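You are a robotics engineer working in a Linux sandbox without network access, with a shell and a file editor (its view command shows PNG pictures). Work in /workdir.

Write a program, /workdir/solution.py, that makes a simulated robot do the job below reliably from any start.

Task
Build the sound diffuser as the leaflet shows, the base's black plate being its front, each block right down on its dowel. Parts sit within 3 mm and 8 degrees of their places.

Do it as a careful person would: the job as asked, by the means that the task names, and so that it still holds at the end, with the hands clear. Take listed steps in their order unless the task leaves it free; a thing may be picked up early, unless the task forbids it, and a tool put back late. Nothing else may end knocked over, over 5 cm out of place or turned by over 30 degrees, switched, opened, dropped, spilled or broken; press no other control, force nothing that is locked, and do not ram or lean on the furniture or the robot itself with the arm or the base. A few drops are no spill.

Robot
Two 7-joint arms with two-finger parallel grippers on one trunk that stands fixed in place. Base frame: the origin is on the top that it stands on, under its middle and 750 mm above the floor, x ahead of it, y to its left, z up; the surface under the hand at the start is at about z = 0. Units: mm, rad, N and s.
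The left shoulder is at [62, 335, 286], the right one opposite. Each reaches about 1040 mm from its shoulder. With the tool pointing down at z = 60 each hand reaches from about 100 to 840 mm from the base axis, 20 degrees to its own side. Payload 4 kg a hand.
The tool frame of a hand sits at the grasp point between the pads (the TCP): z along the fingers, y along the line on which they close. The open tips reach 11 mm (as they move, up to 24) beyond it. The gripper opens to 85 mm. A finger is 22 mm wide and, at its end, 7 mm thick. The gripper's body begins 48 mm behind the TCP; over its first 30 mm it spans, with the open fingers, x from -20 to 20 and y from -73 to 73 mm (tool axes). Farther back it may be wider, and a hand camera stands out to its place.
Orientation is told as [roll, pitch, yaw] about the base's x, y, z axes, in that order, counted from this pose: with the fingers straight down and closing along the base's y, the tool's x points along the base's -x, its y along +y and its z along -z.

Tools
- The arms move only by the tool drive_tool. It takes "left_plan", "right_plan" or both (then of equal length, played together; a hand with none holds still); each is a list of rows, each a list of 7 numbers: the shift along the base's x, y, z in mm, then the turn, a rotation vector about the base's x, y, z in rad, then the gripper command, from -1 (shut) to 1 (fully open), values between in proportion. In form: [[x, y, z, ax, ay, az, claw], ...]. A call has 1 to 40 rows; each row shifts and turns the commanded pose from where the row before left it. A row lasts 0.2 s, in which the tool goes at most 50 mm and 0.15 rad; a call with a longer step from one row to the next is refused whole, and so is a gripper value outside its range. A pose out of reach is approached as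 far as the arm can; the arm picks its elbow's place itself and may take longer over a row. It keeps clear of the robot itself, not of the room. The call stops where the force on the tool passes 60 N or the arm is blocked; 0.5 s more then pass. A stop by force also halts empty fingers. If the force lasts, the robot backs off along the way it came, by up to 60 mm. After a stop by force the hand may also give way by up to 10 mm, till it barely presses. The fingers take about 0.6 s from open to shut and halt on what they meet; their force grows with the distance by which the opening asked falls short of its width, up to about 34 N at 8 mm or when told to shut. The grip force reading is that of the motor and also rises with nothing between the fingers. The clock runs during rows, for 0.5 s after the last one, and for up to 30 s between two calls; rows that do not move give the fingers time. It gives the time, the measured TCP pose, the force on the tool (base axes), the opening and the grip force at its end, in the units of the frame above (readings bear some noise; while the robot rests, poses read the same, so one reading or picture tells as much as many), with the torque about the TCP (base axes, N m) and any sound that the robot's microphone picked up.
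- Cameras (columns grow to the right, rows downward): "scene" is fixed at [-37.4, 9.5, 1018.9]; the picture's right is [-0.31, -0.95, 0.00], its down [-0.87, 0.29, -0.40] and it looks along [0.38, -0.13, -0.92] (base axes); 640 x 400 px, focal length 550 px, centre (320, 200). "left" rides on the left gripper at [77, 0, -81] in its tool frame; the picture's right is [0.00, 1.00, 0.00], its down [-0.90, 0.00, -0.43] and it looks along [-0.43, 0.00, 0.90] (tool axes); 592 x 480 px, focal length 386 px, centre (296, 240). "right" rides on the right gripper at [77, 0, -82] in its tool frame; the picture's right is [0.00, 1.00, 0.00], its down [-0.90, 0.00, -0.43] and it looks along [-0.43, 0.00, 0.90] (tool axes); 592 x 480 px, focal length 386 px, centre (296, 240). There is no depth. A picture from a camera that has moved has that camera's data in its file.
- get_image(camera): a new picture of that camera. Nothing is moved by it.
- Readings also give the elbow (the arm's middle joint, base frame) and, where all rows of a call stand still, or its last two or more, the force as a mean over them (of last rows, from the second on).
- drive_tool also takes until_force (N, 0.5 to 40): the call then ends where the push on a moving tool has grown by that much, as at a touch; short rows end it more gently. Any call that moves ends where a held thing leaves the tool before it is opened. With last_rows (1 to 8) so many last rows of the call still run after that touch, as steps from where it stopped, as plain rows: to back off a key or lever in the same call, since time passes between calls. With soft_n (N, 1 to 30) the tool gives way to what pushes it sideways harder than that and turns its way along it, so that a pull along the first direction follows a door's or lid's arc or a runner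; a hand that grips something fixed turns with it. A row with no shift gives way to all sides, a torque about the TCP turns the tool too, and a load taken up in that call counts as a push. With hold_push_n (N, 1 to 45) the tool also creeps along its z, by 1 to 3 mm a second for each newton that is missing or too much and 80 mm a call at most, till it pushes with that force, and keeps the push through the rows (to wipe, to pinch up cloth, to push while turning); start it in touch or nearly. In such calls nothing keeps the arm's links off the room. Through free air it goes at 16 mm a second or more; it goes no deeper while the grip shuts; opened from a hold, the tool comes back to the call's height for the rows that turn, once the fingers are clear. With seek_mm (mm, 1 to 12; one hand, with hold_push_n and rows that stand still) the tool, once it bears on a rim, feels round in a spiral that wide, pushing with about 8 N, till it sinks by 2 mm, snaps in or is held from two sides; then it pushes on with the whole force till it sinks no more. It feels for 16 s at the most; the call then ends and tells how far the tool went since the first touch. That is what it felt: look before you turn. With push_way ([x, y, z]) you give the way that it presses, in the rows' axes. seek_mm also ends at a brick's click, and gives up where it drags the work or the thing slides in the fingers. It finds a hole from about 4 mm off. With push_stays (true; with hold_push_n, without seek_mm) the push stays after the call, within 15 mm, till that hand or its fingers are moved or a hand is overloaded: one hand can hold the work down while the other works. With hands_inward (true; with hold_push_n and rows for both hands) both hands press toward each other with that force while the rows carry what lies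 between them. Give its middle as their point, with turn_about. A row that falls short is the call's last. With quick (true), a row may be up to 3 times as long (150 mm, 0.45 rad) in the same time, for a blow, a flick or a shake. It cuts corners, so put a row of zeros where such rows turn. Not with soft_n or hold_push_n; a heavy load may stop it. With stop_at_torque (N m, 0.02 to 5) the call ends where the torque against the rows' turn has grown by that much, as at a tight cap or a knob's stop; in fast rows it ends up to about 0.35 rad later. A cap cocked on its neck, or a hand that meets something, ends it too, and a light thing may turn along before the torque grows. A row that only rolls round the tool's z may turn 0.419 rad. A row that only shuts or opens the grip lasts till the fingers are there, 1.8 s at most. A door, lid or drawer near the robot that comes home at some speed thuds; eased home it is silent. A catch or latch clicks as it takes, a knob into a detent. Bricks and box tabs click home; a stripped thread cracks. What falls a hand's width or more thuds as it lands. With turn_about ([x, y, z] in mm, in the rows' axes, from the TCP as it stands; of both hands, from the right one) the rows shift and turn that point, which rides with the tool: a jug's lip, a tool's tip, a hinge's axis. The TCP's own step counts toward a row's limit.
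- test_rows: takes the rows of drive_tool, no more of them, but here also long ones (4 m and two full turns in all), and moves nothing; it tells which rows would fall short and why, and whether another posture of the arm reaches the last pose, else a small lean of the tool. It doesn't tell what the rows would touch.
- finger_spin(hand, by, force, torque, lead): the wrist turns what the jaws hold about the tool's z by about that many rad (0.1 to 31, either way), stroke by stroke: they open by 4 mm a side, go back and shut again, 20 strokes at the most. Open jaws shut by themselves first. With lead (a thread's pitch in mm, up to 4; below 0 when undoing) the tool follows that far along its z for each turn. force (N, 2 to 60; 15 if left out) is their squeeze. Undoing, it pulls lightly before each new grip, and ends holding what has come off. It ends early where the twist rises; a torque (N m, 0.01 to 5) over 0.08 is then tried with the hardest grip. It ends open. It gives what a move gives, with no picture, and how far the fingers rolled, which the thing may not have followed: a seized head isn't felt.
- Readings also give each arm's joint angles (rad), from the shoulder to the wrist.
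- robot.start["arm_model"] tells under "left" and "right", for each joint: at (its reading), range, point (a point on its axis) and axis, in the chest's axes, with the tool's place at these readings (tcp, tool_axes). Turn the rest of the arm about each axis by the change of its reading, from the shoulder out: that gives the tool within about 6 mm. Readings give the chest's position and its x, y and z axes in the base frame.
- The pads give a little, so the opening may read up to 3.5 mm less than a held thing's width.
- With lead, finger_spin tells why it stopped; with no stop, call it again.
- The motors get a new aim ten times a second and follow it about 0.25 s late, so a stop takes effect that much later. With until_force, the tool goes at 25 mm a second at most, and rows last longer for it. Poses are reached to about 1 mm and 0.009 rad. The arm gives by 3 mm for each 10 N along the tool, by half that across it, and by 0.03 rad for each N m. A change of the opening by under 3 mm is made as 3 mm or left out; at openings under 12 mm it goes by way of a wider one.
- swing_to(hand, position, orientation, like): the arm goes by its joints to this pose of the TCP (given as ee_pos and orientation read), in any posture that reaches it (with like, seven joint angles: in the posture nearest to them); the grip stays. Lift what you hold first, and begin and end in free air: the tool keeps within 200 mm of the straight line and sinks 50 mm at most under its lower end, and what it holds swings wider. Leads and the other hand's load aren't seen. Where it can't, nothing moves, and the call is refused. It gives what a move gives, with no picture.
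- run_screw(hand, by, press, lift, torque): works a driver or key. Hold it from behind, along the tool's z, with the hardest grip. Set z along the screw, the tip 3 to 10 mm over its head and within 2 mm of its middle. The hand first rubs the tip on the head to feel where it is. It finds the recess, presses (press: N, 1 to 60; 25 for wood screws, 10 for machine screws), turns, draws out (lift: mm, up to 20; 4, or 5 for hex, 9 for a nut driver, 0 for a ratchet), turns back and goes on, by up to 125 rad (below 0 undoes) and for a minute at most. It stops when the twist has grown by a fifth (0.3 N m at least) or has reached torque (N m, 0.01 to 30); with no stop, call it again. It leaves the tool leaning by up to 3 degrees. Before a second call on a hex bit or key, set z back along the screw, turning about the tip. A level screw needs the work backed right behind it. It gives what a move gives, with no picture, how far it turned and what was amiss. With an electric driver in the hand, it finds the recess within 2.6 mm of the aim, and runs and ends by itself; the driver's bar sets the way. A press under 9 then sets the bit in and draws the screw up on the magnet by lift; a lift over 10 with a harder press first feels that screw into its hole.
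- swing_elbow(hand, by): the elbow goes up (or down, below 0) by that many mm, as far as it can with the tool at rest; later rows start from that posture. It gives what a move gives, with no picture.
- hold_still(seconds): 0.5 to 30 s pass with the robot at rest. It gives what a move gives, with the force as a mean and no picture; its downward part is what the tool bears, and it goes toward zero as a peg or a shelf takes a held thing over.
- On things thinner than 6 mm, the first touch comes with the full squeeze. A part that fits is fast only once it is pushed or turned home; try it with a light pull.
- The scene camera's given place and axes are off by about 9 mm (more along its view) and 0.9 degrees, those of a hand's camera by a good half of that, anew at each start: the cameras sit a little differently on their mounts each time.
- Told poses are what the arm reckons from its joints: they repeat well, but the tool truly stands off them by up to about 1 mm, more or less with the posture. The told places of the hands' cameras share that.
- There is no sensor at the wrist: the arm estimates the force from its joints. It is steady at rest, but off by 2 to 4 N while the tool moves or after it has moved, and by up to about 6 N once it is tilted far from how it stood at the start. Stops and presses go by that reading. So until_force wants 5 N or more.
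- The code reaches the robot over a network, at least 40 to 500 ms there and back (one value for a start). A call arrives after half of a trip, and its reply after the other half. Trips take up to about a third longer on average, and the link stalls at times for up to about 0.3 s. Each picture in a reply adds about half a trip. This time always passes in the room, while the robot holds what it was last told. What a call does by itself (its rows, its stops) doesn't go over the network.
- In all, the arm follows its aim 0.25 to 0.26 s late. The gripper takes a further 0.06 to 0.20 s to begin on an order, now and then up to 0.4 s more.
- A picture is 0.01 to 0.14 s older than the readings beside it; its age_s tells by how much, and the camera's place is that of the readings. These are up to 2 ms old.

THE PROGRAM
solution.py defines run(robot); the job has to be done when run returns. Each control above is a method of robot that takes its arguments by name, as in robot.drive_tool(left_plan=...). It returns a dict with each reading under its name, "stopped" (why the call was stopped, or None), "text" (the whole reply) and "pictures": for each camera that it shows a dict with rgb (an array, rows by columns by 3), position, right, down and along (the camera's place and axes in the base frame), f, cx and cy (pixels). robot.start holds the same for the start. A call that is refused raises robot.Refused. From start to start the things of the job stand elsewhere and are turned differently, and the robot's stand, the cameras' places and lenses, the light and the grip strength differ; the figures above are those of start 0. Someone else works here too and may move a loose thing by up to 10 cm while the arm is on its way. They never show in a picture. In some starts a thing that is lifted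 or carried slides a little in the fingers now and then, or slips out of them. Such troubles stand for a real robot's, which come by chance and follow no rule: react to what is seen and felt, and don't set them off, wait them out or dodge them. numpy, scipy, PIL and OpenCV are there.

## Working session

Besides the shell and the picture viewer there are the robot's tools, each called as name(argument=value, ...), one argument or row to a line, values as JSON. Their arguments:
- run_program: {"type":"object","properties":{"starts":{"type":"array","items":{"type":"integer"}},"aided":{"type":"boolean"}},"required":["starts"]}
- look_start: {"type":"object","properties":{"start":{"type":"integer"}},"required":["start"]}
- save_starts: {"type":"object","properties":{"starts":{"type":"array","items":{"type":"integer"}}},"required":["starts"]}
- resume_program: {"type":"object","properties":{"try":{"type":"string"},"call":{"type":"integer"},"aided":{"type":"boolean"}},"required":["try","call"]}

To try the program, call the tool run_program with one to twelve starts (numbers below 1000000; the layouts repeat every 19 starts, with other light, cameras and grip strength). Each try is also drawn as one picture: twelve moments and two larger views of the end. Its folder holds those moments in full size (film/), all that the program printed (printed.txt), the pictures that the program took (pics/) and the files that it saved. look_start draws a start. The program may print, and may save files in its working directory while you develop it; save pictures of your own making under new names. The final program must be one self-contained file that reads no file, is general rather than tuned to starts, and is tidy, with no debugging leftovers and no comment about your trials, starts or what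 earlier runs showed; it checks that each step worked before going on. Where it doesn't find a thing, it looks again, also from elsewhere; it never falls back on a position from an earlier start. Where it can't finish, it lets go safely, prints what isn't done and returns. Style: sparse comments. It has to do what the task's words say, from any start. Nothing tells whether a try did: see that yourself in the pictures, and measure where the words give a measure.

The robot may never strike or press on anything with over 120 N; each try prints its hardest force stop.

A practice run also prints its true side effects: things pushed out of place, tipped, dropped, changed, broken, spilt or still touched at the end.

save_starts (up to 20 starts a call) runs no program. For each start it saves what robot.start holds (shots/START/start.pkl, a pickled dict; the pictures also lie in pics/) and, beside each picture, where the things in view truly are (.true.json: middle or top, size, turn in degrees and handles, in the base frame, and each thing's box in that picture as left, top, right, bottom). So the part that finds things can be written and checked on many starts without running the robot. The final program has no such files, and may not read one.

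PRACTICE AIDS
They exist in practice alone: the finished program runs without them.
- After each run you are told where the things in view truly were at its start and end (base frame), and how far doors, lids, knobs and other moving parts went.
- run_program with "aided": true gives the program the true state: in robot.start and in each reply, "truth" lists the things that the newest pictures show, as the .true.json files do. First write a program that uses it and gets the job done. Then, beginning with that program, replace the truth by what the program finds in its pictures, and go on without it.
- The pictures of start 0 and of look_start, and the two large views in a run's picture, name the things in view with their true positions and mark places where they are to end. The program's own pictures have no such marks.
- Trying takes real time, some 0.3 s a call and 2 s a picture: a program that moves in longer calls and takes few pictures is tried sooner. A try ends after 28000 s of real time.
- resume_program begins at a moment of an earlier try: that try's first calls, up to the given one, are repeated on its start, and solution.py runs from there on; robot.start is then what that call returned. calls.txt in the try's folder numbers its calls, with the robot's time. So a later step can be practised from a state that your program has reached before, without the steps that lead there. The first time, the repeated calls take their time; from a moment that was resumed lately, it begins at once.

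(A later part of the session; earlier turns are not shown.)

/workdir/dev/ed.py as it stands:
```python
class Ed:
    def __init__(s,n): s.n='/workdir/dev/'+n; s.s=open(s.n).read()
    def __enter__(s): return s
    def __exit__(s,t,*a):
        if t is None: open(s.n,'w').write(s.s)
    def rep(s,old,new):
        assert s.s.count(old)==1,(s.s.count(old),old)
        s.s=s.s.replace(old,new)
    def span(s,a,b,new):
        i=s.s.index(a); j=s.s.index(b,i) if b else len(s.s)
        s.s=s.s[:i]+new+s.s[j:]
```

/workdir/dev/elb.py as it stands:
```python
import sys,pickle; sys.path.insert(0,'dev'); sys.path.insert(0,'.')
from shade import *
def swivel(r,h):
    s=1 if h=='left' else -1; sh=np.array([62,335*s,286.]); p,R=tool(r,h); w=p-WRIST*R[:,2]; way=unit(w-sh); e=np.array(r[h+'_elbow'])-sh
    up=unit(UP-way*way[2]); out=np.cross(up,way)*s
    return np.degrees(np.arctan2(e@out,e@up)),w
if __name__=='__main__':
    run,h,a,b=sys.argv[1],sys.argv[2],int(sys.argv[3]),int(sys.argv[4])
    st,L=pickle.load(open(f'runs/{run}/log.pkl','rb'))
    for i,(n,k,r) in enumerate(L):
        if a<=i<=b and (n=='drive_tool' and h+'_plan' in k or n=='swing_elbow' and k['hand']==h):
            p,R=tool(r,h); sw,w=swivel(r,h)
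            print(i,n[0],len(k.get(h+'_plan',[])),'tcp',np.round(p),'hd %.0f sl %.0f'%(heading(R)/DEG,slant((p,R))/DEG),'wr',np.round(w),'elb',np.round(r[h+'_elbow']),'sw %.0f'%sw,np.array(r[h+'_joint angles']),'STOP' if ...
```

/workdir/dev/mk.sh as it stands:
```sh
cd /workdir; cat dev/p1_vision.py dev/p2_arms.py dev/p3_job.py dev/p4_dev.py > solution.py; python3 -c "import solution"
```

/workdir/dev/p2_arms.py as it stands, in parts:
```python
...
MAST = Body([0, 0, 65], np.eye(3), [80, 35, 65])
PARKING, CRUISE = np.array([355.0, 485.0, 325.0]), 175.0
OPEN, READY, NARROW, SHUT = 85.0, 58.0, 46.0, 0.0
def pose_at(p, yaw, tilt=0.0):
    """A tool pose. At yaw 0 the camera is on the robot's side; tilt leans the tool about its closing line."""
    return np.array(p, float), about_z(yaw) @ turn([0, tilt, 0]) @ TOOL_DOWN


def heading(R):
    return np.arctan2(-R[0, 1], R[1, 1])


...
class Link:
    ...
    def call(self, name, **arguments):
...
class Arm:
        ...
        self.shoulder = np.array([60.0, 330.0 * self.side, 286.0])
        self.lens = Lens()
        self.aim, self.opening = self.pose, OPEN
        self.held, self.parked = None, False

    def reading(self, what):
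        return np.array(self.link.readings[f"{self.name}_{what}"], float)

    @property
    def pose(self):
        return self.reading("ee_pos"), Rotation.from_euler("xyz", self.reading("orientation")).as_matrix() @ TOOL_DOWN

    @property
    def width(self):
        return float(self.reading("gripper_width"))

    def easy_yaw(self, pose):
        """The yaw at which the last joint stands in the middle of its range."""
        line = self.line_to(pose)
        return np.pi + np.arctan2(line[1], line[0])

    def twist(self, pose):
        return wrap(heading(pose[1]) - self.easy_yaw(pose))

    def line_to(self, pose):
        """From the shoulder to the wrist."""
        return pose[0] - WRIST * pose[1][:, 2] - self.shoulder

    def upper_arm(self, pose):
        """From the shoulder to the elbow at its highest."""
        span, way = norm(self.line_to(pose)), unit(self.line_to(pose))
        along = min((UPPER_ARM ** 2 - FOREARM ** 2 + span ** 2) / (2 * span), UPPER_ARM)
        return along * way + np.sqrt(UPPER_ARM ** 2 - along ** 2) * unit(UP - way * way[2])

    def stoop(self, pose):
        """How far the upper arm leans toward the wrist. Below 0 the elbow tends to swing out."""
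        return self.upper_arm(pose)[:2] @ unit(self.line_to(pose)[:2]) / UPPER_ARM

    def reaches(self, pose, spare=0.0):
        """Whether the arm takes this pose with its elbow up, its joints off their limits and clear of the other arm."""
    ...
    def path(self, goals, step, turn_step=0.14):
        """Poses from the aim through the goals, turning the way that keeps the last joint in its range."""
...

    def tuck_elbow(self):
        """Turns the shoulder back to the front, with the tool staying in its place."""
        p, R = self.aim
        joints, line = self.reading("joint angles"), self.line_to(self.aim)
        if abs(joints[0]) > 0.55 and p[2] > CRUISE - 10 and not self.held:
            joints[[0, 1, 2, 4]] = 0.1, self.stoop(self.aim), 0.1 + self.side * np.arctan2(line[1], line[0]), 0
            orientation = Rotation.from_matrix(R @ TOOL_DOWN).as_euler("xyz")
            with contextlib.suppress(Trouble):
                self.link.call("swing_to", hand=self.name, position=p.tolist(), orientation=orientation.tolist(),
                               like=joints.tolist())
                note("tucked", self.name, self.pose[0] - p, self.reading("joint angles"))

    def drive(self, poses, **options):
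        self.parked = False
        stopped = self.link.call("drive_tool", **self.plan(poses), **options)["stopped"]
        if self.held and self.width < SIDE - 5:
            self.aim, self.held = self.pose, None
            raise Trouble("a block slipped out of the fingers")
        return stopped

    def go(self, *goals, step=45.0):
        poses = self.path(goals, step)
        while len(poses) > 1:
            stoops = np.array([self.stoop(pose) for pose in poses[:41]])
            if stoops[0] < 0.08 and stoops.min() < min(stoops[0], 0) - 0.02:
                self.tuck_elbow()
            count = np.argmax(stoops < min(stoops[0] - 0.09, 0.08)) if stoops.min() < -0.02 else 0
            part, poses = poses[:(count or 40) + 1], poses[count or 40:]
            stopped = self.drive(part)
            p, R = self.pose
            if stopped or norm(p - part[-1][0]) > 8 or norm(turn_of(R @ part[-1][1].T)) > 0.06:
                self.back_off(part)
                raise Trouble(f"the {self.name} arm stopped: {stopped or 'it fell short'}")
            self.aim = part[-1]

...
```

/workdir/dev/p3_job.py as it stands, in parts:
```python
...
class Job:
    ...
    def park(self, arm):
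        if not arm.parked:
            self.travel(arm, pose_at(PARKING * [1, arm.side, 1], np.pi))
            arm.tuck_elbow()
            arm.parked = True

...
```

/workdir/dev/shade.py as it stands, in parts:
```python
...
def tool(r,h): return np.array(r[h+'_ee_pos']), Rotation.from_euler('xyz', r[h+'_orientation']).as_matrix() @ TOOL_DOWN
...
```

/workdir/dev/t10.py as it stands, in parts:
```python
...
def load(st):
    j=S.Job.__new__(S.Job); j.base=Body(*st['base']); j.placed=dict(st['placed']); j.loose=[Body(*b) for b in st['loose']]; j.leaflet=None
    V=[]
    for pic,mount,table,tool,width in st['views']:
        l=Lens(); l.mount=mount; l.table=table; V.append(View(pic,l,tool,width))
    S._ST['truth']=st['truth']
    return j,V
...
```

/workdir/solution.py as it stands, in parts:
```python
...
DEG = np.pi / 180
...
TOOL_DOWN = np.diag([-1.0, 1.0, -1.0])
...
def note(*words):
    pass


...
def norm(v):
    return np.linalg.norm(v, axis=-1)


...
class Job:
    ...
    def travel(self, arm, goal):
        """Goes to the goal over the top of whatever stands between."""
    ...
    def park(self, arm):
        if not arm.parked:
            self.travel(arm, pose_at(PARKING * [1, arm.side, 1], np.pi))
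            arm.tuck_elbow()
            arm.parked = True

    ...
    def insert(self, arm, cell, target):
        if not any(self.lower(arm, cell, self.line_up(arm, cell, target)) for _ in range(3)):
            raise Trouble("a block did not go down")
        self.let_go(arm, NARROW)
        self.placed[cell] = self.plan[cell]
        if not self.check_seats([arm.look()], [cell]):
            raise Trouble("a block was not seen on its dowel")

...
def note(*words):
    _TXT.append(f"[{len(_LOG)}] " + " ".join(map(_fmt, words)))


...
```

```bash
cd /workdir && sed -n '/^\[129\]/,/^\[200\]/p' runs/017_start14/notes.txt | grep -v -e 'track base' -e tucked -e 'candidate True <yell' | cut -c1-170 | head -24; echo; sed -n '/^\[120\]/,/^\[246\]/p' runs/017_start7/notes.txt | grep -e enter -e closer -e hole -e move | cut -c1-190; echo;  sed -n '/^\[64\]/,/^\[132\]/p' runs/017_start13/notes.txt | grep -e enter -e closer -e hole | cut -c1-190; sed -n '/^\[190\]/,/^\[308\]/p' runs/017_start13/notes.txt | grep -e enter -e closer -e move -e lowered -e off -e tuck -e STOP| cut -c1-190; python3 dev/elb.py 017_start13 right 296 307 | cut -c1-200
```

```text
[129] TROUBLE a block slipped out of the fingers
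[154] weak <red [ 237.4 -235.    47. ] yaw -89.0 lean 0.2 err [ 3.4 28.   3. ] -3.0 t0> 0.22 0.60
[154] gone <red [ 237.4 -235.    47. ] yaw -89.0 lean 0.2 err [ 3.4 28.   3. ] -3.0 t0> 0.22
[154]   candidate True <red [ 236.5 -264.9   43.9] yaw -173.6 lean 0.5 err [ 2.5 -1.9 -0.1] 2.4 t0> 3.18 0.93 4
[154]   hole 1 2.05 0.97
[154]   hole -1 0.45 None
[154] enter <red [ 236.5 -264.9   43.9] yaw -173.6 lean 0.5 err [ 2.5 -1.9 -0.1] 2.4 t0> -1 0
[154]   candidate False <yellow [ 250.  -211.7   29.1] yaw -170.3 lean 79.1 err [ 1.  -0.7  1.1] 8.7 t101> 3.71 0.97 5
[168]   hole 1 0.45 None
[168]   hole -1 0.45 None
[168] closer <yellow [ 249.  -210.5   29.4] yaw -171.6 lean 79.3 err [-0.   0.5  1.4] 7.4 t101> 1.00 3
[168] enter <yellow [ 249.  -210.5   29.4] yaw -171.6 lean 79.3 err [-0.   0.5  1.4] 7.4 t101> 0 1
[168]   candidate False <yellow [ 436.8 -125.8   42.5] yaw 81.5 lean 41.6 err [187.8  85.2  14.5] -9.5 t101> 0.25 0 1
[168]   candidate False <yellow [ 444.4 -132.3   30.7] yaw -0.5 lean 46.8 err [195.4  78.7   2.7] -1.5 t101> 0.47 0.69 2
[185]   candidate False <yellow [ 250.  -211.9   29. ] yaw 8.9 lean 79.0 err [ 1.  -0.9  1. ] 7.9 t101> 5.86 0.97 8
[195]   hole 1 0.45 None
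[195]   hole -1 0.45 None
[195] closer <yellow [ 248.9 -210.7   29.3] yaw 8.3 lean 79.1 err [-0.1  0.3  1.3] 7.3 t101> 1.00 3
[195] enter <yellow [ 248.9 -210.7   29.3] yaw 8.3 lean 79.1 err [-0.1  0.3  1.3] 7.3 t101> 0 1
[195]   candidate False <yellow [ 454.6 -149.3   36.7] yaw -0.6 lean 23.5 err [205.6  61.7   8.7] -1.6 t101> 0.22 0 5
[195]   candidate False <yellow [ 448.7 -145.9   41.2] yaw 166.9 lean 22.1 err [199.7  65.1  13.2] -14.1 t101> 0.18 0 5
[195]   candidate False <yellow [323.7 -35.7 350.1] yaw 43.5 lean 39.6 err [ 74.7 175.3 322.1] 42.5 t101> 0.00 0 5
[195]   candidate False <yellow [ 151.  -110.6  326.7] yaw 104.9 lean 80.4 err [-98.  100.4 298.7] 13.9 t101> 0.00 0 4
[195]   candidate False <yellow [ 198.  -288.5  331.3] yaw 88.1 lean 0.0 err [ 32.   19.5 299.3] -4.9 t0> 0.00 0 5

[150]   hole 1 0.52 0.93
[150]   hole -1 0.45 None
[150] enter <white [251.   90.   20.7] yaw 95.1 lean 89.7 err [ 0.  -0.   1.7] 30.1 t90> -1 1
[151] move left <white [ 211.1 -278.2   21.9] yaw 80.4 lean 0.1 err [ 0.1 -0.2  1.9] -0.6 t0> to [ 290.11 -173.68   44.  ] cost 2.35 170.39 173.51 0.11 0.06 46.00 True
[153]   hole 1 1.97 0.99
[153]   hole -1 0.45 None
[168] move left <white [362.  48.  19.] yaw 0.0 lean 90.0 err [-1. -2.  0.] -45.0 t90> to [354.  60.  16.] cost 20.96 -135.00 90.00 45.00 45.00 58.00 False
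[203]   hole 1 0.45 None
[203]   hole -1 0.45 None
[216]   hole 1 1.22 1.01
[216]   hole -1 0.45 None
[216] closer <white [362.9  50.1  20.2] yaw -45.0 lean 89.4 err [-0.1  0.1  1.2] -0.0 t90> 0.90 4
[216] enter <white [362.9  50.1  20.2] yaw -45.0 lean 89.4 err [-0.1  0.1  1.2] -0.0 t90> -1 1
[217] move right <white [251.   90.   20.7] yaw 95.1 lean 89.7 err [ 0.  -0.   1.7] 30.1 t90> to [178.  72.  19.] cost 3.42 -81.71 -180.00 0.02 0.27 58.00 False
[234] move left <white [362.9  50.1  20.2] yaw -45.0 lean 89.4 err [-0.1  0.1  1.2] -0.0 t90> to [258.  80.  16.] cost 22.77 -135.05 135.00 45.00 45.62 58.00 False

[104]   hole 1 1.62 1.00
[104]   hole -1 0.45 None
[104] closer <white [ 331.5 -172.7   44. ] yaw -7.1 lean 0.9 err [-0.5  0.3 -0. ] -0.1 t0> 0.95 4
[104] enter <white [ 331.5 -172.7   44. ] yaw -7.1 lean 0.9 err [-0.5  0.3 -0. ] -0.1 t0> -1 0
[107]   hole 1 1.98 0.99
[107]   hole -1 0.45 None
[128]   hole 1 1.95 1.00
[128]   hole -1 0.45 None
296 d 20 tcp [328. 152. 180.] hd 0 sl 11 wr [389. 153. 484.] elb [ 277. -125.  582.] sw 18 [ 0.78  0.8  -0.41  1.15  0.11  1.33  2.03] 
299 d 23 tcp [332. 152. 181.] hd -180 sl 12 wr [270. 151. 485.] elb [ 85. -67. 613.] sw -21 [ 1.5   0.67  0.6   1.44 -0.22  1.03 -0.93] 
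301 d 6 tcp [311. -89. 236.] hd -138 sl 16 wr [ 250. -145.  534.] elb [  66. -332.  707.] sw 0 [ 1.28 -0.01  0.52  2.16  0.02  0.72 -0.04] 
303 d 2 tcp [ 307. -169.  254.] hd -125 sl 17 wr [ 257. -242.  551.] elb [  98. -482.  676.] sw 29 [ 1.76 -0.39  0.99  2.24  0.36  0.86  0.  ] 
305 d 5 tcp [ 291. -352.  294.] hd -93 sl 20 wr [ 284. -457.  586.] elb [ -17. -513.  657.] sw 41 [ 1.13 -0.5   1.13  2.07  0.12  1.27  1.44] STOP
306 d 4 tcp [ 300. -250.  273.] hd -111 sl 18 wr [ 266. -340.  567.] elb [  -6. -444.  685.] sw 21 [ 0.99 -0.33  0.77  2.21 -0.04  0.99  1.  ] 
307 d 1 tcp [ 300. -250.  273.] hd -111 sl 18 wr [ 266. -341.  567.] elb [  -7. -444.  685.] sw 21 [ 0.99 -0.33  0.77  2.21 -0.04  0.99  1.  ] 
```

```bash
cd /workdir && grep -n -E '^ *(29[5-9]|30[0-9]|31[0-2])\b' runs/017_start13/calls.txt | cut -c1-160; grep -i -c refus runs/017_start*/calls.txt; cat dev/elb.py; python3 - <<'EOF'
import pickle
st,L=pickle.load(open('runs/017_start13/log.pkl','rb'))
for i in range(292,308): print(i,L[i][0],[k for k in L[i][1]], L[i][2]['text'][:100].replace('\n',' ') if L[i][0]=='test_rows' else '')
EOF
```

```text
295:295 450.9 s test_rows
296:296 453.2 s drive_tool
297:297 458.0 s drive_tool
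298:298 458.1 s get_image
299:299 458.5 s test_rows
300:300 463.8 s drive_tool
301:301 463.9 s get_image
302:302 467.4 s drive_tool
303:303 471.3 s swing_to
304:304 473.2 s drive_tool
305:305 476.8 s swing_to
306:306 478.8 s drive_tool
307:307 480.4 s drive_tool
308:308 481.3 s drive_tool
309:309 481.5 s test_rows
310:310 483.1 s drive_tool
311:311 483.2 s get_image
312:312 487.5 s swing_to
runs/017_start10/calls.txt:0
runs/017_start11/calls.txt:0
runs/017_start12/calls.txt:0
runs/017_start13/calls.txt:0
runs/017_start14/calls.txt:0
runs/017_start15/calls.txt:0
runs/017_start5/calls.txt:0
runs/017_start7/calls.txt:0
import sys,pickle; sys.path.insert(0,'dev'); sys.path.insert(0,'.')
from shade import *
def swivel(r,h):
    s=1 if h=='left' else -1; sh=np.array([62,335*s,286.]); p,R=tool(r,h); w=p-WRIST*R[:,2]; way=unit(w-sh); e=np.array(r[h+'_elbow'])-sh
    up=unit(UP-way*way[2]); out=np.cross(up,way)*s
    return np.degrees(np.arctan2(e@out,e@up)),w
if __name__=='__main__':
    run,h,a,b=sys.argv[1],sys.argv[2],int(sys.argv[3]),int(sys.argv[4])
    st,L=pickle.load(open(f'runs/{run}/log.pkl','rb'))
    for i,(n,k,r) in enumerate(L):
        if a<=i<=b and (n=='drive_tool' and h+'_plan' in k or n=='swing_elbow' and k['hand']==h):
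            p,R=tool(r,h); sw,w=swivel(r,h)
            print(i,n[0],len(k.get(h+'_plan',[])),'tcp',np.round(p),'hd %.0f sl %.0f'%(heading(R)/DEG,slant((p,R))/DEG),'wr',np.round(w),'elb',np.round(r[h+'_elbow']),'sw %.0f'%sw,np.array(r[h+'_joint angles']),'STOP' if r['stopped'] and 'blocked' in r['stopped'] else '')
292 drive_tool ['left_plan'] 
293 drive_tool ['left_plan'] 
294 test_rows ['right_plan'] every row is in reach
295 drive_tool ['right_plan'] 
296 drive_tool ['right_plan'] 
297 get_image ['camera'] 
298 test_rows ['right_plan'] every row is in reach
299 drive_tool ['right_plan'] 
300 get_image ['camera'] 
301 drive_tool ['right_plan'] 
302 swing_to ['hand', 'position', 'orientation', 'like'] 
303 drive_tool ['right_plan'] 
304 swing_to ['hand', 'position', 'orientation', 'like'] 
305 drive_tool ['right_plan'] 
306 drive_tool ['right_plan'] 
307 drive_tool ['right_plan'] 
```

```bash
cd /workdir && python3 - <<'EOF'
import pickle,numpy as np
np.set_printoptions(precision=2,suppress=True,linewidth=200)
st,L=pickle.load(open('runs/017_start13/log.pkl','rb'))
for i in (301,302,303,304,305):
    n,k,r=L[i]; print(i,n,np.array(k.get('like',[])),np.array(r['right_joint angles']),r['right_elbow'],r['stopped'])
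print([ (j['range']) for j in st['arm_model']['right']['joints']] if 'joints' in st['arm_model']['right'] else st['arm_model']['right'].keys())
import glob
bad=0;tot=0
for d in sorted(glob.glob('runs/01[67]_start*')):
    st,L=pickle.load(open(d+'/log.pkl','rb'))
    for i,(n,k,r) in enumerate(L):
        if n=='swing_to':
            tot+=1; j=np.array(r[k['hand']+'_joint angles'])
            prev=next(L[q][2] for q in range(i-1,-1,-1) if k['hand']+'_joint angles' in L[q][2]) if i>0 else st
            if abs(j[0])>0.5: bad+=1; print(d[5:],i,k['hand'],np.array(prev[k['hand']+'_joint angles']),'like',np.array(k['like']),'got',j)
print(bad,tot)
EOF
sed -n '/INJECT base/,/did not go/p' runs/017_start13/notes.txt | tail -24 | grep -v 'track' | cut -c1-190
```

```text
301 drive_tool [] [ 1.28 -0.01  0.52  2.16  0.02  0.72 -0.04] [66.0, -332.1, 707.0] None
302 swing_to [ 0.1   0.01 -0.67  2.16  0.    0.72 -0.04] [ 1.97 -0.04  1.21  2.17  0.06  0.72 -0.07] [71.9, -335.1, 707.0] None
303 drive_tool [] [ 1.76 -0.39  0.99  2.24  0.36  0.86  0.  ] [98.0, -481.9, 676.0] None
304 swing_to [ 0.1  -0.14 -0.32  2.24  0.    0.86  0.  ] [ 0.68 -0.16  0.23  2.23 -0.14  0.81  0.6 ] [12.9, -375.2, 702.0] None
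305 drive_tool [] [ 1.13 -0.5   1.13  2.07  0.12  1.27  1.44] [-17.1, -513.0, 657.1] stopped in row 5 (right hand): the arm was blocked (upper arm on something outside); the commanded pose is now the measured one
dict_keys(['at', 'range', 'point', 'axis', 'slides', 'tcp', 'tool_axes'])
016_start1 375 left [-0.61 -0.   -0.79  1.98 -0.19  1.13  1.41] like [ 0.1  -0.02 -0.11  1.98  0.    1.13  1.41] got [-0.53 -0.01 -0.71  1.99 -0.18  1.12  1.4 ]
016_start3 173 left [-0.67 -0.01 -1.25  1.95 -0.35  1.02  1.15] like [ 0.1  -0.02 -0.52  1.95  0.    1.02  1.15] got [-0.66  0.01 -1.26  1.94 -0.32  1.02  1.11]
016_start4 108 left [-0.57  0.   -1.16  1.95 -0.34  1.02  1.13] like [ 0.1  -0.02 -0.52  1.95  0.    1.02  1.13] got [-0.56  0.01 -1.16  1.95 -0.33  1.02  1.13]
016_start8 506 right [ 0.92 -0.    0.23  2.21  0.    0.93 -0.86] like [ 0.1   0.   -0.6   2.21  0.    0.93 -0.86] got [ 0.92 -0.    0.22  2.21  0.01  0.92 -0.87]
017_start10 362 left [-1.22  0.73 -1.73  2.46  0.08  0.59  1.24] like [0.1  0.06 0.19 2.46 0.   0.59 1.24] got [-0.95  0.13 -0.93  2.46 -0.75  0.94  2.35]
017_start10 364 left [-1.11 -0.09 -0.79  2.46 -0.75  1.12  2.37] like [ 0.1  -0.08  0.33  2.46  0.    1.12  2.37] got [-0.54 -0.07 -0.28  2.47 -0.74  1.07  2.31]
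017_start11 203 right [ 0.65 -0.03  0.08  2.31 -0.01  0.84 -0.78] like [ 0.1  -0.02 -0.49  2.31  0.    0.84 -0.78] got [ 0.65 -0.03  0.08  2.31 -0.    0.85 -0.78]
017_start12 335 right [ 0.86 -0.01 -0.26  2.26  0.11  0.79 -0.78] like [ 0.1  -0.01 -1.04  2.26  0.    0.79 -0.78] got [ 1.18 -0.01  0.04  2.27  0.11  0.8  -0.79]
017_start12 611 right [ 0.79 -0.01  0.18  2.21 -0.    0.94 -0.57] like [ 0.1  -0.   -0.52  2.21  0.    0.94 -0.57] got [ 0.79 -0.01  0.18  2.21  0.    0.94 -0.58]
017_start13 302 right [ 1.28 -0.01  0.52  2.16  0.02  0.72 -0.04] like [ 0.1   0.01 -0.67  2.16  0.    0.72 -0.04] got [ 1.97 -0.04  1.21  2.17  0.06  0.72 -0.07]
017_start13 304 right [ 1.76 -0.39  0.99  2.24  0.36  0.86  0.  ] like [ 0.1  -0.14 -0.32  2.24  0.    0.86  0.  ] got [ 0.68 -0.16  0.23  2.23 -0.14  0.81  0.6 ]
017_start15 417 left [-1.02  0.47 -2.05  2.15  0.43  1.25  0.16] like [ 0.1  -0.16 -0.48  2.15  0.    1.25  0.16] got [ 0.7  -0.17  0.1   2.18  0.02  1.13  0.78]
017_start5 422 left [-0.7   0.74 -1.97  2.07  0.72  1.39 -0.71] like [ 0.1  -0.06 -0.39  2.07  0.    1.39 -0.71] got [ 0.94 -0.08  0.42  2.1   0.02  1.05  0.25]
017_start7 175 left [ 1.98 -0.15  1.12  2.27  0.72  0.95 -1.75] like [ 0.1  -0.03 -0.68  2.27  0.    0.95 -1.75] got [ 0.59 -0.03 -0.18  2.24  0.58  0.86 -1.59]
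14 190
[209] sight [ 0.24 -0.14 -0.48] [ 0.04 -0.55  0.05] 1.00 <yellow [ 293.  -164.    88.3] yaw -11.2 lean 0.4 err [-0.  -0.   0.3] 0.8 t1>
[209] off [ 0.04  0.83 32.27]
[212] sight [-0.28  0.07  0.84] [-0.02  0.51  0.03] 1.00 <yellow [ 292.9 -164.4  169. ] yaw -11.4 lean 0.1 err [-0.1  0.6  0. ] 0.6 t1>
[212] shift 0.33 0.15
[214] sight [ 0.46  0.11 -0.28] [0.02 0.03 0.06] 1.00 <yellow [ 292.6 -165.3  100.5] yaw -11.3 lean 0.2 err [-0.4  0.7  0.5] -0.3 t1>
[214] shift 0.62 0.18
[216] lowered (1, 3) True 31.93 [-0.3  1.2  1.4]
[217] sight [ 0.08  0.15 -0.02] [ 0.    0.06 -0.  ] 1.00 <yellow [ 293.4 -164.1   87.8] yaw -11.3 lean 0.2 err [ 0.4 -0.1 -0.2] -0.3 t1>
[217] off [ 0.43  0.92 31.84]
[220] sight [-0.44 -0.13  0.38] [-0.06 -0.14  0.04] 1.00 <yellow [ 292.7 -164.2  169.9] yaw -11.3 lean 0.1 err [-0.3  0.8 -0.1] -0.3 t1>
[220] shift 0.72 0.16
[222] sight [ 0.27 -0.2  -0.34] [ 0.03 -0.1   0.02] 0.95 <yellow [ 292.8 -165.1  100.7] yaw -11.4 lean 0.6 err [-0.2  0.9 -0.3] -0.4 t0>
[222] shift 0.30 0.58
[224] lowered (1, 3) True 31.34 [-0.5 -1.  -1. ]
[225] sight [0.23 0.14 0.06] [ 0.03  0.26 -0.02] 1.00 <yellow [ 293.  -164.3   87. ] yaw -11.3 lean 0.2 err [-0.   0.7  0. ] -0.3 t1>
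[225] off [-0.09  0.57 31.04]
[225] TROUBLE a block did not go down
```

```bash
cd /workdir && cat > /tmp/e4.py <<'EOF'
import sys; sys.path.insert(0,'/workdir/dev')
from ed import Ed
with Ed('p2_arms.py') as e:
    e.span("    def tuck_elbow(self):","    def drive(self",'''    @property
    def wound(self):
        return abs(self.reading("joint angles")[0]) > 0.55

    def tuck_elbow(self):
        """Turns the shoulder back to the front and lifts the elbow, with the tool staying in its place."""
        p, R = self.aim
        joints, line = self.reading("joint angles"), self.line_to(self.aim)
        if self.wound and p[2] > CRUISE - 10 and not self.held:
            joints[[0, 1, 2, 4]] = 0.1, self.stoop(self.aim), 0.1 + self.side * np.arctan2(line[1], line[0]), 0
            orientation = Rotation.from_matrix(R @ TOOL_DOWN).as_euler("xyz")
            with contextlib.suppress(Trouble):
                self.link.call("swing_to", hand=self.name, position=p.tolist(), orientation=orientation.tolist(),
                               like=joints.tolist())
                note("tucked", self.name, self.pose[0] - p, self.reading("joint angles"))
        sag = self.shoulder[2] + self.upper_arm(self.aim)[2] - self.reading("elbow")[2]
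        if self.side * self.reading("elbow")[1] > 380 and sag > 3:
            note("elbow before", self.name, self.reading("elbow"), sag, self.reading("joint angles"))
            with contextlib.suppress(Trouble):
                self.link.call("swing_elbow", hand=self.name, by=float(sag + 10))
            note("elbow after", self.reading("elbow"), self.pose[0] - p, self.reading("joint angles"))

''')
    e.span("            if stoops[0] < 0.08 and stoops.min()","            stopped = self.drive(part)",'''            count = 40
            if stoops.min() < -0.02:
                if stoops[0] < 0.08 and norm(poses[-1][0] - poses[0][0]) > 60:
                    self.tuck_elbow()
                count = np.argmax(stoops < min(stoops[0] - 0.09, 0.08)) or 40
                count = min(count, 2) if stoops[0] < 0.08 and self.wound else count
            part, poses = poses[:count + 1], poses[count:]
''')
EOF
cp dev/p2_arms.py /tmp/p2_old.py; python3 /tmp/e4.py && sh dev/mk.sh && cat >> solution.py <<'EOF'


def _run(robot):
    job = Job(robot)
    arm = job.right
    job.active = arm
    job.left.parked = True
    def trace(pose):
        job.travel(arm, pose)
    trace(pose_at([290, -370, 300], 1.5 * np.pi, 20 * DEG))
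    job.park(arm)
    for y in (152, 245):
        for yaw in (0.3, np.pi):
            for goal in (pose_at([290, -370, 300], 1.5 * np.pi, 20 * DEG), pose_at([190, -300, 180], np.pi, 21 * DEG), pose_at([240, -370, 300], 1.5 * np.pi, 20 * DEG)):
                trace(pose_at([330, y, 180], yaw))
                trace(goal)
    R = [r for _, _, r in _LOG if "right_elbow" in r]
    print(min(r["right_elbow"][1] for r in R), len(_LOG))
EOF
python3 -c "import solution"
```

```text
(no output)
```

resume_program(
  try="017_start13",
  call=301,
)

```text
start 13: the program ran to its end; ended at 514 s after 20 calls; force stops 0; side effects: none; picture: runs/018_start13/film.png
truly, at the start (base frame, mm): diffuser base middle [303.0, -106.0, 21.0], turned -101.0 degrees; yellow block middle [239.0, 245.0, 32.0], turned -88.0 degrees; blue block middle [381.0, 245.0, 56.0], turned -90.0 degrees; white block middle [230.0, -282.0, 20.0], turned -92.0 degrees; red block middle [310.0, 245.0, 44.0], turned -87.0 degrees; red block middle [301.0, -282.0, 44.0], turned -91.0 degrees; blue block middle [372.0, -282.0, 56.0], turned -93.0 degrees; yellow block middle [229.0, -354.0, 32.0], turned -88.0 degrees; blue block middle [381.0, 173.0, 56.0], turned -90.0 degrees; yellow block middle [300.0, -354.0, 32.0], turned -92.0 degrees; red block middle [310.0, 173.0, 44.0], turned -87.0 degrees; white block middle [371.0, -354.0, 20.0], turned -89.0 degrees; leaflet middle [603.0, -37.0, 133.0], turned -88.0 degrees; white lead middle [335.0, -481.0, 4.0]; purple lead middle [334.0, -541.0, 4.0]; white plug middle [242.0, -461.0, 7.0], turned -90.0 degrees
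truly, at the end (base frame, mm): diffuser base middle [303.0, -106.0, 21.0], turned -101.0 degrees; blue block middle [381.0, 245.0, 56.0], turned -90.0 degrees; white block middle [316.0, -48.0, 44.0], turned -102.0 degrees; red block middle [310.0, 247.0, 44.0], turned -85.0 degrees; white block middle [261.0, -119.0, 44.0], turned -101.0 degrees; red block middle [301.0, -282.0, 44.0], turned -91.0 degrees; blue block middle [372.0, -282.0, 56.0], turned -93.0 degrees; yellow block middle [347.0, -95.0, 56.0], turned -101.0 degrees; blue block middle [381.0, 173.0, 56.0], turned -90.0 degrees; yellow block middle [300.0, -354.0, 32.0], turned -92.0 degrees; red block middle [307.0, 208.0, 44.0], turned -85.0 degrees; white block middle [332.0, -173.0, 44.0], turned -7.0 degrees; grey block tray middle [301.0, -318.0, 6.0], turned -90.0 degrees; yellow lead middle [334.0, 449.0, 4.0]; yellow plug middle [242.0, 469.0, 7.0], turned -90.0 degrees; blue lead middle [334.0, 389.0, 4.0]
Traceback (most recent call last):
  File "solution.py", line 1504, in run
    _run(_Rec(robot))
    ~~~~^^^^^^^^^^^^^
  File "solution.py", line 1526, in _run
    trace(goal)
    ~~~~~^^^^^^
  File "solution.py", line 1519, in trace
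    job.travel(arm, pose)
    ~~~~~~~~~~^^^^^^^^^^^
  File "solution.py", line 930, in travel
    arm.go(*goals)
    ~~~~~~^^^^^^^^
  File "solution.py", line 822, in go
    raise Trouble(f"the {self.name} arm stopped: {stopped or 'it fell short'}")
<run_path>.Trouble: the right arm stopped: it fell short
```

```bash
cd /workdir && grep -v -e '^ ' -e Trace runs/018_start13/notes.txt | cut -c1-170; python3 dev/elb.py 018_start13 right 0 30 | cut -c1-200
```

```text
[2] tucked right [ 0.52 -0.12 -0.56] [ 1.95 -0.03  1.18  2.17  0.06  0.72 -0.07]
[4] tucked right [-0.67  0.27 -0.12] [ 0.68 -0.16  0.22  2.23 -0.14  0.81  0.59]
[6] tucked right [ 0.04  0.96 -0.07] [ 0.24 -0.2   0.23  2.2  -0.29  1.03  1.33]
[8] tucked right [0.  0.2 0.3] [ 0.2  -0.09  0.72  2.01 -0.25  1.38  2.15]
[16] tucked right [ 0.6  -0.51  0.4 ] [ 0.12  0.09 -0.61  2.29 -0.16  0.64  0.87]
<run_path>.Trouble: the right arm stopped: it fell short

0 d 6 tcp [312. -89. 236.] hd -138 sl 15 wr [ 251. -145.  535.] elb [  66. -332.  707.] sw 0 [ 1.28 -0.01  0.52  2.16  0.01  0.72 -0.04] 
2 d 2 tcp [ 306. -169.  254.] hd -125 sl 17 wr [ 255. -242.  551.] elb [  97. -483.  676.] sw 29 [ 1.76 -0.39  0.98  2.24  0.36  0.86 -0.  ] 
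4 d 2 tcp [ 299. -249.  272.] hd -111 sl 18 wr [ 265. -338.  567.] elb [  -8. -437.  687.] sw 20 [ 0.95 -0.32  0.74  2.22 -0.06  0.99  1.02] 
6 d 3 tcp [ 290. -369.  301.] hd -90 sl 20 wr [ 289. -477.  591.] elb [  13. -376.  702.] sw 12 [ 0.64 -0.17  1.07  2.02 -0.18  1.35  2.04] 
8 d 14 tcp [ 354. -484.  325.] hd 180 sl 0 wr [ 356. -483.  635.] elb [  87. -336.  706.] sw -2 [ 0.02  0.06  0.54  1.75 -0.03  1.35  0.52] 
9 d 25 tcp [330. 152. 181.] hd 17 sl 0 wr [330. 153. 491.] elb [ 249. -129.  603.] sw 18 [ 0.84  0.72 -0.42  1.28  0.29  1.2   2.17] 
10 d 10 tcp [ 304. -174.  256.] hd -50 sl 13 wr [ 346. -227.  559.] elb [  89. -331.  706.] sw 1 [ 0.17  0.07 -0.18  1.99 -0.21  1.16  2.01] 
11 d 3 tcp [ 298. -271.  278.] hd -70 sl 16 wr [ 327. -352.  575.] elb [  42. -334.  706.] sw 0 [-0.06 -0.04  0.03  2.05 -0.27  1.27  2.1 ] 
12 d 3 tcp [ 290. -369.  300.] hd -90 sl 20 wr [ 289. -476.  592.] elb [  35. -329.  706.] sw 2 [-0.28 -0.06  0.28  2.   -0.29  1.39  2.2 ] 
13 d 16 tcp [330. 152. 181.] hd 17 sl 0 wr [330. 153. 491.] elb [ 253. -131.  602.] sw 19 [ 0.83  0.73 -0.44  1.28  0.31  1.2   2.16] 
14 d 16 tcp [ 250. -105.  181.] hd -96 sl 12 wr [ 244. -170.  484.] elb [  82. -322.  706.] sw 1 [ 0.58  0.06 -0.13  2.3  -0.24  0.65  0.94] 
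16 d 2 tcp [ 240. -139.  180.] hd -110 sl 14 wr [ 217. -208.  481.] elb [  40. -338.  706.] sw -2 [ 0.07 -0.04 -0.56  2.4  -0.28  0.59  0.82] 
17 d 2 tcp [ 230. -172.  180.] hd -124 sl 15 wr [ 186. -239.  479.] elb [ -15. -338.  700.] sw -8 [ 0.02 -0.17 -0.49  2.5  -0.37  0.59  0.75] 
18 d 2 tcp [ 227. -184.  181.] hd -129 sl 15 wr [ 174. -247.  480.] elb [ -47. -313.  693.] sw -16 [-0.22 -0.25 -0.63  2.53 -0.47  0.63  0.83] 
19 d 1 tcp [ 230. -171.  180.] hd -124 sl 15 wr [ 184. -239.  479.] elb [ -25. -321.  698.] sw -12 [-0.19 -0.2  -0.65  2.5  -0.45  0.6   0.86] 
```

```bash
cd /workdir && cat > /tmp/e5.py <<'EOF'
import sys; sys.path.insert(0,'/workdir/dev')
from ed import Ed
with Ed('p2_arms.py') as e:
    e.rep("if self.wound and p[2] > CRUISE - 10 and not self.held:","if self.wound and abs(joints[1]) > 0.04 and p[2] > CRUISE - 10 and not self.held:")
    e.span("            count = 40\n","            part, poses =",'''            count = 40
            if stoops.min() < -0.02 and norm(poses[-1][0][:2] - poses[0][0][:2]) > 30:
                count = np.argmax(stoops < min(stoops[0] - 0.09, 0.2)) or 40
                if stoops[0] < 0.2:
                    self.tuck_elbow()
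                    count = 1 if self.wound else count
''')
EOF
python3 /tmp/e5.py && sh dev/mk.sh && cat > dev/exp_elb.py <<'EOF'


def _run(robot):
    job = Job(robot)
    arm = job.right
    job.active = arm
    job.left.parked = True
    job.travel(arm, pose_at([290, -370, 300], 1.5 * np.pi, 20 * DEG))
    job.park(arm)
    rng = np.random.default_rng(1)
    def draw(y0, y1):
        while True:
            pose = pose_at([rng.uniform(160, 380), rng.uniform(y0, y1), rng.uniform(180, 300)], rng.uniform(0, 6.28), rng.uniform(-0.5, 0.5))
            if arm.reaches(pose, 30):
                return pose
    for k in range(50):
        for goal in (draw(-100, 250), draw(-400, -150) if k % 3 else pose_at([290, -370, 300], 1.5 * np.pi, 20 * DEG)):
            try:
                job.travel(arm, goal)
            except Trouble as t:
                note("TROUBLE", t)
    R = np.array([r["right_elbow"][1] for _, _, r in _LOG if "right_elbow" in r])
    print(np.sort(R)[:12], len(_LOG), sum("TROUBLE" in t for t in _TXT))
EOF
cat dev/exp_elb.py >> solution.py; python3 -c "import solution"
```

```text
(no output)
```

resume_program(
  try="017_start13",
  call=301,
)

```text
start 13: the program ran to its end; ended at 1083 s after 259 calls; force stops 0; side effects: none; picture: runs/019_start13/film.png
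truly, at the start (base frame, mm): diffuser base middle [303.0, -106.0, 21.0], turned -101.0 degrees; yellow block middle [239.0, 245.0, 32.0], turned -88.0 degrees; blue block middle [381.0, 245.0, 56.0], turned -90.0 degrees; white block middle [230.0, -282.0, 20.0], turned -92.0 degrees; red block middle [310.0, 245.0, 44.0], turned -87.0 degrees; red block middle [301.0, -282.0, 44.0], turned -91.0 degrees; blue block middle [372.0, -282.0, 56.0], turned -93.0 degrees; yellow block middle [229.0, -354.0, 32.0], turned -88.0 degrees; blue block middle [381.0, 173.0, 56.0], turned -90.0 degrees; yellow block middle [300.0, -354.0, 32.0], turned -92.0 degrees; red block middle [310.0, 173.0, 44.0], turned -87.0 degrees; white block middle [371.0, -354.0, 20.0], turned -89.0 degrees; leaflet middle [603.0, -37.0, 133.0], turned -88.0 degrees; white lead middle [335.0, -481.0, 4.0]; purple lead middle [334.0, -541.0, 4.0]; white plug middle [242.0, -461.0, 7.0], turned -90.0 degrees
truly, at the end (base frame, mm): diffuser base middle [303.0, -106.0, 21.0], turned -101.0 degrees; yellow block middle [327.0, 157.0, 28.0], turned 90.0 degrees; blue block middle [381.0, 245.0, 56.0], turned -90.0 degrees; white block middle [316.0, -48.0, 44.0], turned -102.0 degrees; red block middle [310.0, 247.0, 44.0], turned -85.0 degrees; white block middle [261.0, -119.0, 44.0], turned -101.0 degrees; red block middle [301.0, -282.0, 44.0], turned -91.0 degrees; blue block middle [372.0, -282.0, 56.0], turned -93.0 degrees; yellow block middle [347.0, -95.0, 56.0], turned -101.0 degrees; blue block middle [381.0, 173.0, 56.0], turned -90.0 degrees; yellow block middle [300.0, -354.0, 32.0], turned -92.0 degrees; red block middle [307.0, 208.0, 44.0], turned -85.0 degrees; white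 block middle [332.0, -173.0, 44.0], turned -7.0 degrees; grey block tray middle [301.0, -318.0, 6.0], turned -90.0 degrees; white lead middle [335.0, -481.0, 4.0]; white plug middle [242.0, -461.0, 7.0], turned -90.0 degrees
[-515.1 -515.1 -499.1 -497.  -487.  -482.9 -472.2 -452.  -429.9 -429.  -427.  -426. ] 259 3
```

```bash
cd /workdir && grep -e TROUB -e elbow -e STOP runs/019_start13/notes.txt | cut -c1-150 | head -40; python3 - <<'EOF'
import pickle,numpy as np,sys
sys.path.insert(0,'dev'); sys.path.insert(0,'.')
from elb import *
st,L=pickle.load(open('runs/019_start13/log.pkl','rb'))
idx=[i for i,l in enumerate(L) if l[2].get('right_elbow',[0,0])[1]<-450]
show=sorted({j for i in idx for j in range(i-2,i+1)})
for i in show:
    n,k,r=L[i]; p,R=tool(r,'right'); sw,w=swivel(r,'right')
    print(i,n[:7],len(k.get('right_plan',[])),'tcp',np.round(p),'hd %.0f'%(heading(R)/DEG),'wr',np.round(w),'elb',np.round(r['right_elbow']),'sw %.0f'%sw,np.array(r['right_joint angles'])[:3])
EOF
```

```text
[85] elbow before right [ 211.1 -403.   672.1] 29.04 [-0.39  0.42 -1.27  1.89  0.07  1.12  1.53]
[86] elbow after [ 159.9 -349.   694. ] [ 0.24 -0.89 -1.2 ] [-0.12  0.26 -0.81  1.89 -0.17  1.14  1.81]
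[116] STOP drive_tool stopped in row 7 (right hand): the arm was blocked (upper arm on something outside); the commanded pose is now the measured one 
[117] TROUBLE the right arm stopped: stopped in row 7 (right hand): the arm was blocked (upper arm on something outside); the commanded pose is now th
[168] elbow before right [ 149.1 -387.9  693. ] 13.19 [-0.46  0.27 -1.77  2.02  0.54  1.22 -1.75]
[169] elbow after [ 104.1 -373.9  702.1] [ 0.34 -0.06  0.34] [-0.58  0.16 -1.77  2.02  0.44  1.16 -1.6 ]
[175] STOP drive_tool stopped in row 9 (right hand): the arm was blocked (upper arm on something outside); the commanded pose is now the measured one 
[176] TROUBLE the right arm stopped: stopped in row 9 (right hand): the arm was blocked (upper arm on something outside); the commanded pose is now th
[183] elbow before right [ 268.1 -394.1  646. ] 53.69 [-0.25  0.56 -1.43  1.84  0.56  1.22  0.48]
[184] elbow after [ 157.2 -321.1  695.1] [-0.29 -0.45  0.36] [ 0.16  0.24 -0.66  1.84  0.12  1.08  0.95]
[233] STOP drive_tool stopped in row 1 (right hand): the arm was blocked (upper arm on something outside); the commanded pose is now the measured one 
[234] TROUBLE the right arm stopped: stopped in row 1 (right hand): the arm was blocked (upper arm on something outside); the commanded pose is now th
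[235] elbow before right [ -47. -429.  681.] 7.83 [ 0.71 -0.36  0.46  2.3  -0.06  0.83  0.59]
[236] elbow after [ -54.  -400.   685.1] [0.1 0.9 0.5] [ 0.5  -0.33  0.34  2.29 -0.16  0.84  0.72]
113 drive_t 2 tcp [ 270. -142.  257.] hd -154 wr [ 211. -172.  560.] elb [  -9. -346.  701.] sw -8 [ 0.14 -0.16 -0.56]
114 drive_t 2 tcp [ 274. -193.  267.] hd -140 wr [ 219. -242.  568.] elb [ -37. -375.  693.] sw -3 [ 0.39 -0.26 -0.08]
115 drive_t 7 tcp [ 288. -351.  294.] hd -98 wr [ 276. -452.  587.] elb [ -26. -499.  662.] sw 38 [ 1.05 -0.48  1.08]
126 drive_t 2 tcp [ 245. -160.  270.] hd -159 wr [ 222. -168.  579.] elb [  -7. -345.  701.] sw -8 [ 0.12 -0.15 -0.55]
127 drive_t 2 tcp [ 252. -198.  275.] hd -147 wr [ 219. -220.  582.] elb [ -38. -363.  694.] sw -7 [ 0.27 -0.24 -0.25]
128 drive_t 9 tcp [ 290. -370.  300.] hd -90 wr [ 291. -476.  591.] elb [ -14. -487.  669.] sw 35 [ 1.08 -0.44  1.21]
172 swing_t 0 tcp [ 265. -168.  282.] hd -171 wr [ 183. -181.  581.] elb [ -60. -349.  689.] sw -16 [ 0.11 -0.28 -0.55]
173 drive_t 2 tcp [ 269. -205.  285.] hd -156 wr [ 190. -242.  583.] elb [ -72. -384.  682.] sw -7 [ 0.35 -0.34 -0.15]
174 drive_t 9 tcp [ 285. -334.  295.] hd -106 wr [ 258. -432.  588.] elb [ -41. -497.  659.] sw 39 [ 0.98 -0.5   0.95]
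175 drive_t 3 tcp [ 279. -278.  292.] hd -127 wr [ 221. -354.  587.] elb [ -66. -452.  668.] sw 25 [ 0.73 -0.44  0.53]
178 drive_t 9 tcp [ 264. -183.  198.] hd 153 wr [ 256. -179.  508.] elb [  68. -333.  707.] sw 0 [ 0.33  0.02 -0.33]
179 drive_t 7 tcp [256. 109. 240.] hd 149 wr [207. 139. 545.] elb [ 174. -155.  651.] sw 13 [ 1.02  0.53 -0.39]
180 drive_t 12 tcp [ 366. -176.  268.] hd -117 wr [ 335. -236.  570.] elb [ 165. -483.  663.] sw 36 [-0.9   0.47 -1.67]
200 drive_t 2 tcp [ 265. -138.  257.] hd -155 wr [ 227. -156.  564.] elb [  15. -341.  704.] sw -6 [ 0.11 -0.1  -0.62]
201 drive_t 2 tcp [ 269. -184.  266.] hd -142 wr [ 225. -220.  570.] elb [ -28. -357.  696.] sw -6 [ 0.24 -0.22 -0.27]
202 drive_t 8 tcp [ 289. -370.  301.] hd -90 wr [ 288. -477.  592.] elb [ -14. -472.  675.] sw 32 [ 1.03 -0.4   1.21]
230 drive_t 3 tcp [ 299. -306.  286.] hd -112 wr [ 258. -410.  575.] elb [ -14. -311.  700.] sw 1 [-0.32 -0.18  0.06]
231 drive_t 3 tcp [ 308. -243.  274.] hd -134 wr [ 227. -328.  561.] elb [ -57. -284.  687.] sw -10 [-0.42 -0.3  -0.29]
232 drive_t 14 tcp [ 308. -246.  272.] hd -134 wr [ 227. -328.  559.] elb [  -6. -515.  658.] sw 35 [ 1.19 -0.49  0.71]
233 drive_t 1 tcp [ 308. -244.  273.] hd -134 wr [ 225. -326.  560.] elb [  -7. -515.  658.] sw 34 [ 1.19 -0.5   0.7 ]
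```

```bash
cd /workdir && cat > /tmp/e6.py <<'EOF'
import sys; sys.path.insert(0,'/workdir/dev')
from ed import Ed
with Ed('p2_arms.py') as e:
    e.span("    @property\n    def wound(self):","    def drive(self",'''    @property
    def wound(self):
        return abs(self.reading("joint angles")[0]) > 0.55

    @property
    def elbow_room(self):
        return ELBOW_LIMIT - self.side * self.reading("elbow")[1]

    def unwind(self):
        """Turns the shoulder back to the front, with the tool staying in its place."""
        p, R = self.aim
        joints, line = self.reading("joint angles"), self.line_to(self.aim)
        if self.wound and abs(joints[1]) > 0.04 and p[2] > CRUISE - 10 and not self.held:
            joints[[0, 1, 2, 4]] = 0.1, self.stoop(self.aim), 0.1 + self.side * np.arctan2(line[1], line[0]), 0
            orientation = Rotation.from_matrix(R @ TOOL_DOWN).as_euler("xyz")
            with contextlib.suppress(Trouble):
                self.link.call("swing_to", hand=self.name, position=p.tolist(), orientation=orientation.tolist(),
                               like=joints.tolist())
                note("tucked", self.name, self.pose[0] - p, self.reading("joint angles"))

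    def tuck_elbow(self):
        """Lifts an elbow that has sagged outward."""
        sag = self.shoulder[2] + self.upper_arm(self.aim)[2] - self.reading("elbow")[2]
        if self.elbow_room < 70 and sag > 3 and self.aim[0][2] > CRUISE - 40:
            note("elbow before", self.name, self.reading("elbow"), sag, self.reading("joint angles"))
            with contextlib.suppress(Trouble):
                self.link.call("swing_elbow", hand=self.name, by=float(sag + 10))
            note("elbow after", self.reading("elbow"), self.pose[0] - self.aim[0], self.reading("joint angles"))

''')
    e.span("    def go(self","            part, poses =",'''    def go(self, *goals, step=45.0):
        """Goes through the goals in stretches so short that the elbow cannot stray far to the side."""
        poses = self.path(goals, step)
        while len(poses) > 1:
            stoops = np.array([self.stoop(pose) for pose in poses])
            cramped = (stoops < 0.2) & (stoops.min() < -0.02)
            if len(poses) > 3:
                if cramped[0]:
                    self.unwind()
                self.tuck_elbow()
            count = int(np.clip(self.elbow_room / 22, 2, 40))
            if self.wound and cramped.any():
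                count = min(count, max(1, cramped.argmax()))
''')
    e.rep("PARKING, CRUISE = np.array([355.0, 485.0, 325.0]), 175.0","PARKING, CRUISE, ELBOW_LIMIT = np.array([355.0, 485.0, 325.0]), 175.0, 440.0")
with Ed('p3_job.py') as e:
    e.rep("arm.tuck_elbow()","arm.unwind()")
EOF
python3 /tmp/e6.py && sh dev/mk.sh && cat dev/exp_elb.py >> solution.py; python3 -c "import solution"
```

```text
(no output)
```

resume_program(
  try="017_start13",
  call=301,
)

```text
start 13: the program ran to its end; ended at 1212 s after 393 calls; force stops 0; side effects: none; picture: runs/020_start13/film.png
truly, at the start (base frame, mm): diffuser base middle [303.0, -106.0, 21.0], turned -101.0 degrees; yellow block middle [239.0, 245.0, 32.0], turned -88.0 degrees; blue block middle [381.0, 245.0, 56.0], turned -90.0 degrees; white block middle [230.0, -282.0, 20.0], turned -92.0 degrees; red block middle [310.0, 245.0, 44.0], turned -87.0 degrees; red block middle [301.0, -282.0, 44.0], turned -91.0 degrees; blue block middle [372.0, -282.0, 56.0], turned -93.0 degrees; yellow block middle [229.0, -354.0, 32.0], turned -88.0 degrees; blue block middle [381.0, 173.0, 56.0], turned -90.0 degrees; yellow block middle [300.0, -354.0, 32.0], turned -92.0 degrees; red block middle [310.0, 173.0, 44.0], turned -87.0 degrees; white block middle [371.0, -354.0, 20.0], turned -89.0 degrees; leaflet middle [603.0, -37.0, 133.0], turned -88.0 degrees; white lead middle [335.0, -481.0, 4.0]; purple lead middle [334.0, -541.0, 4.0]; white plug middle [242.0, -461.0, 7.0], turned -90.0 degrees
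truly, at the end (base frame, mm): diffuser base middle [303.0, -106.0, 21.0], turned -101.0 degrees; yellow block middle [327.0, 157.0, 28.0], turned 90.0 degrees; blue block middle [381.0, 245.0, 56.0], turned -90.0 degrees; white block middle [316.0, -48.0, 44.0], turned -102.0 degrees; red block middle [310.0, 247.0, 44.0], turned -85.0 degrees; white block middle [261.0, -119.0, 44.0], turned -101.0 degrees; red block middle [301.0, -282.0, 44.0], turned -91.0 degrees; blue block middle [372.0, -282.0, 56.0], turned -93.0 degrees; yellow block middle [347.0, -95.0, 56.0], turned -101.0 degrees; blue block middle [381.0, 173.0, 56.0], turned -90.0 degrees; yellow block middle [300.0, -354.0, 32.0], turned -92.0 degrees; red block middle [307.0, 208.0, 44.0], turned -85.0 degrees; white block middle [332.0, -173.0, 44.0], turned -7.0 degrees; grey block tray middle [301.0, -318.0, 6.0], turned -90.0 degrees; white lead middle [335.0, -481.0, 4.0]; white plug middle [242.0, -461.0, 7.0], turned -90.0 degrees
[-444.1 -444.1 -435.9 -435.2 -429.9 -425.1 -423.  -421.  -419.  -419.  -418.  -414. ] 393 0
```

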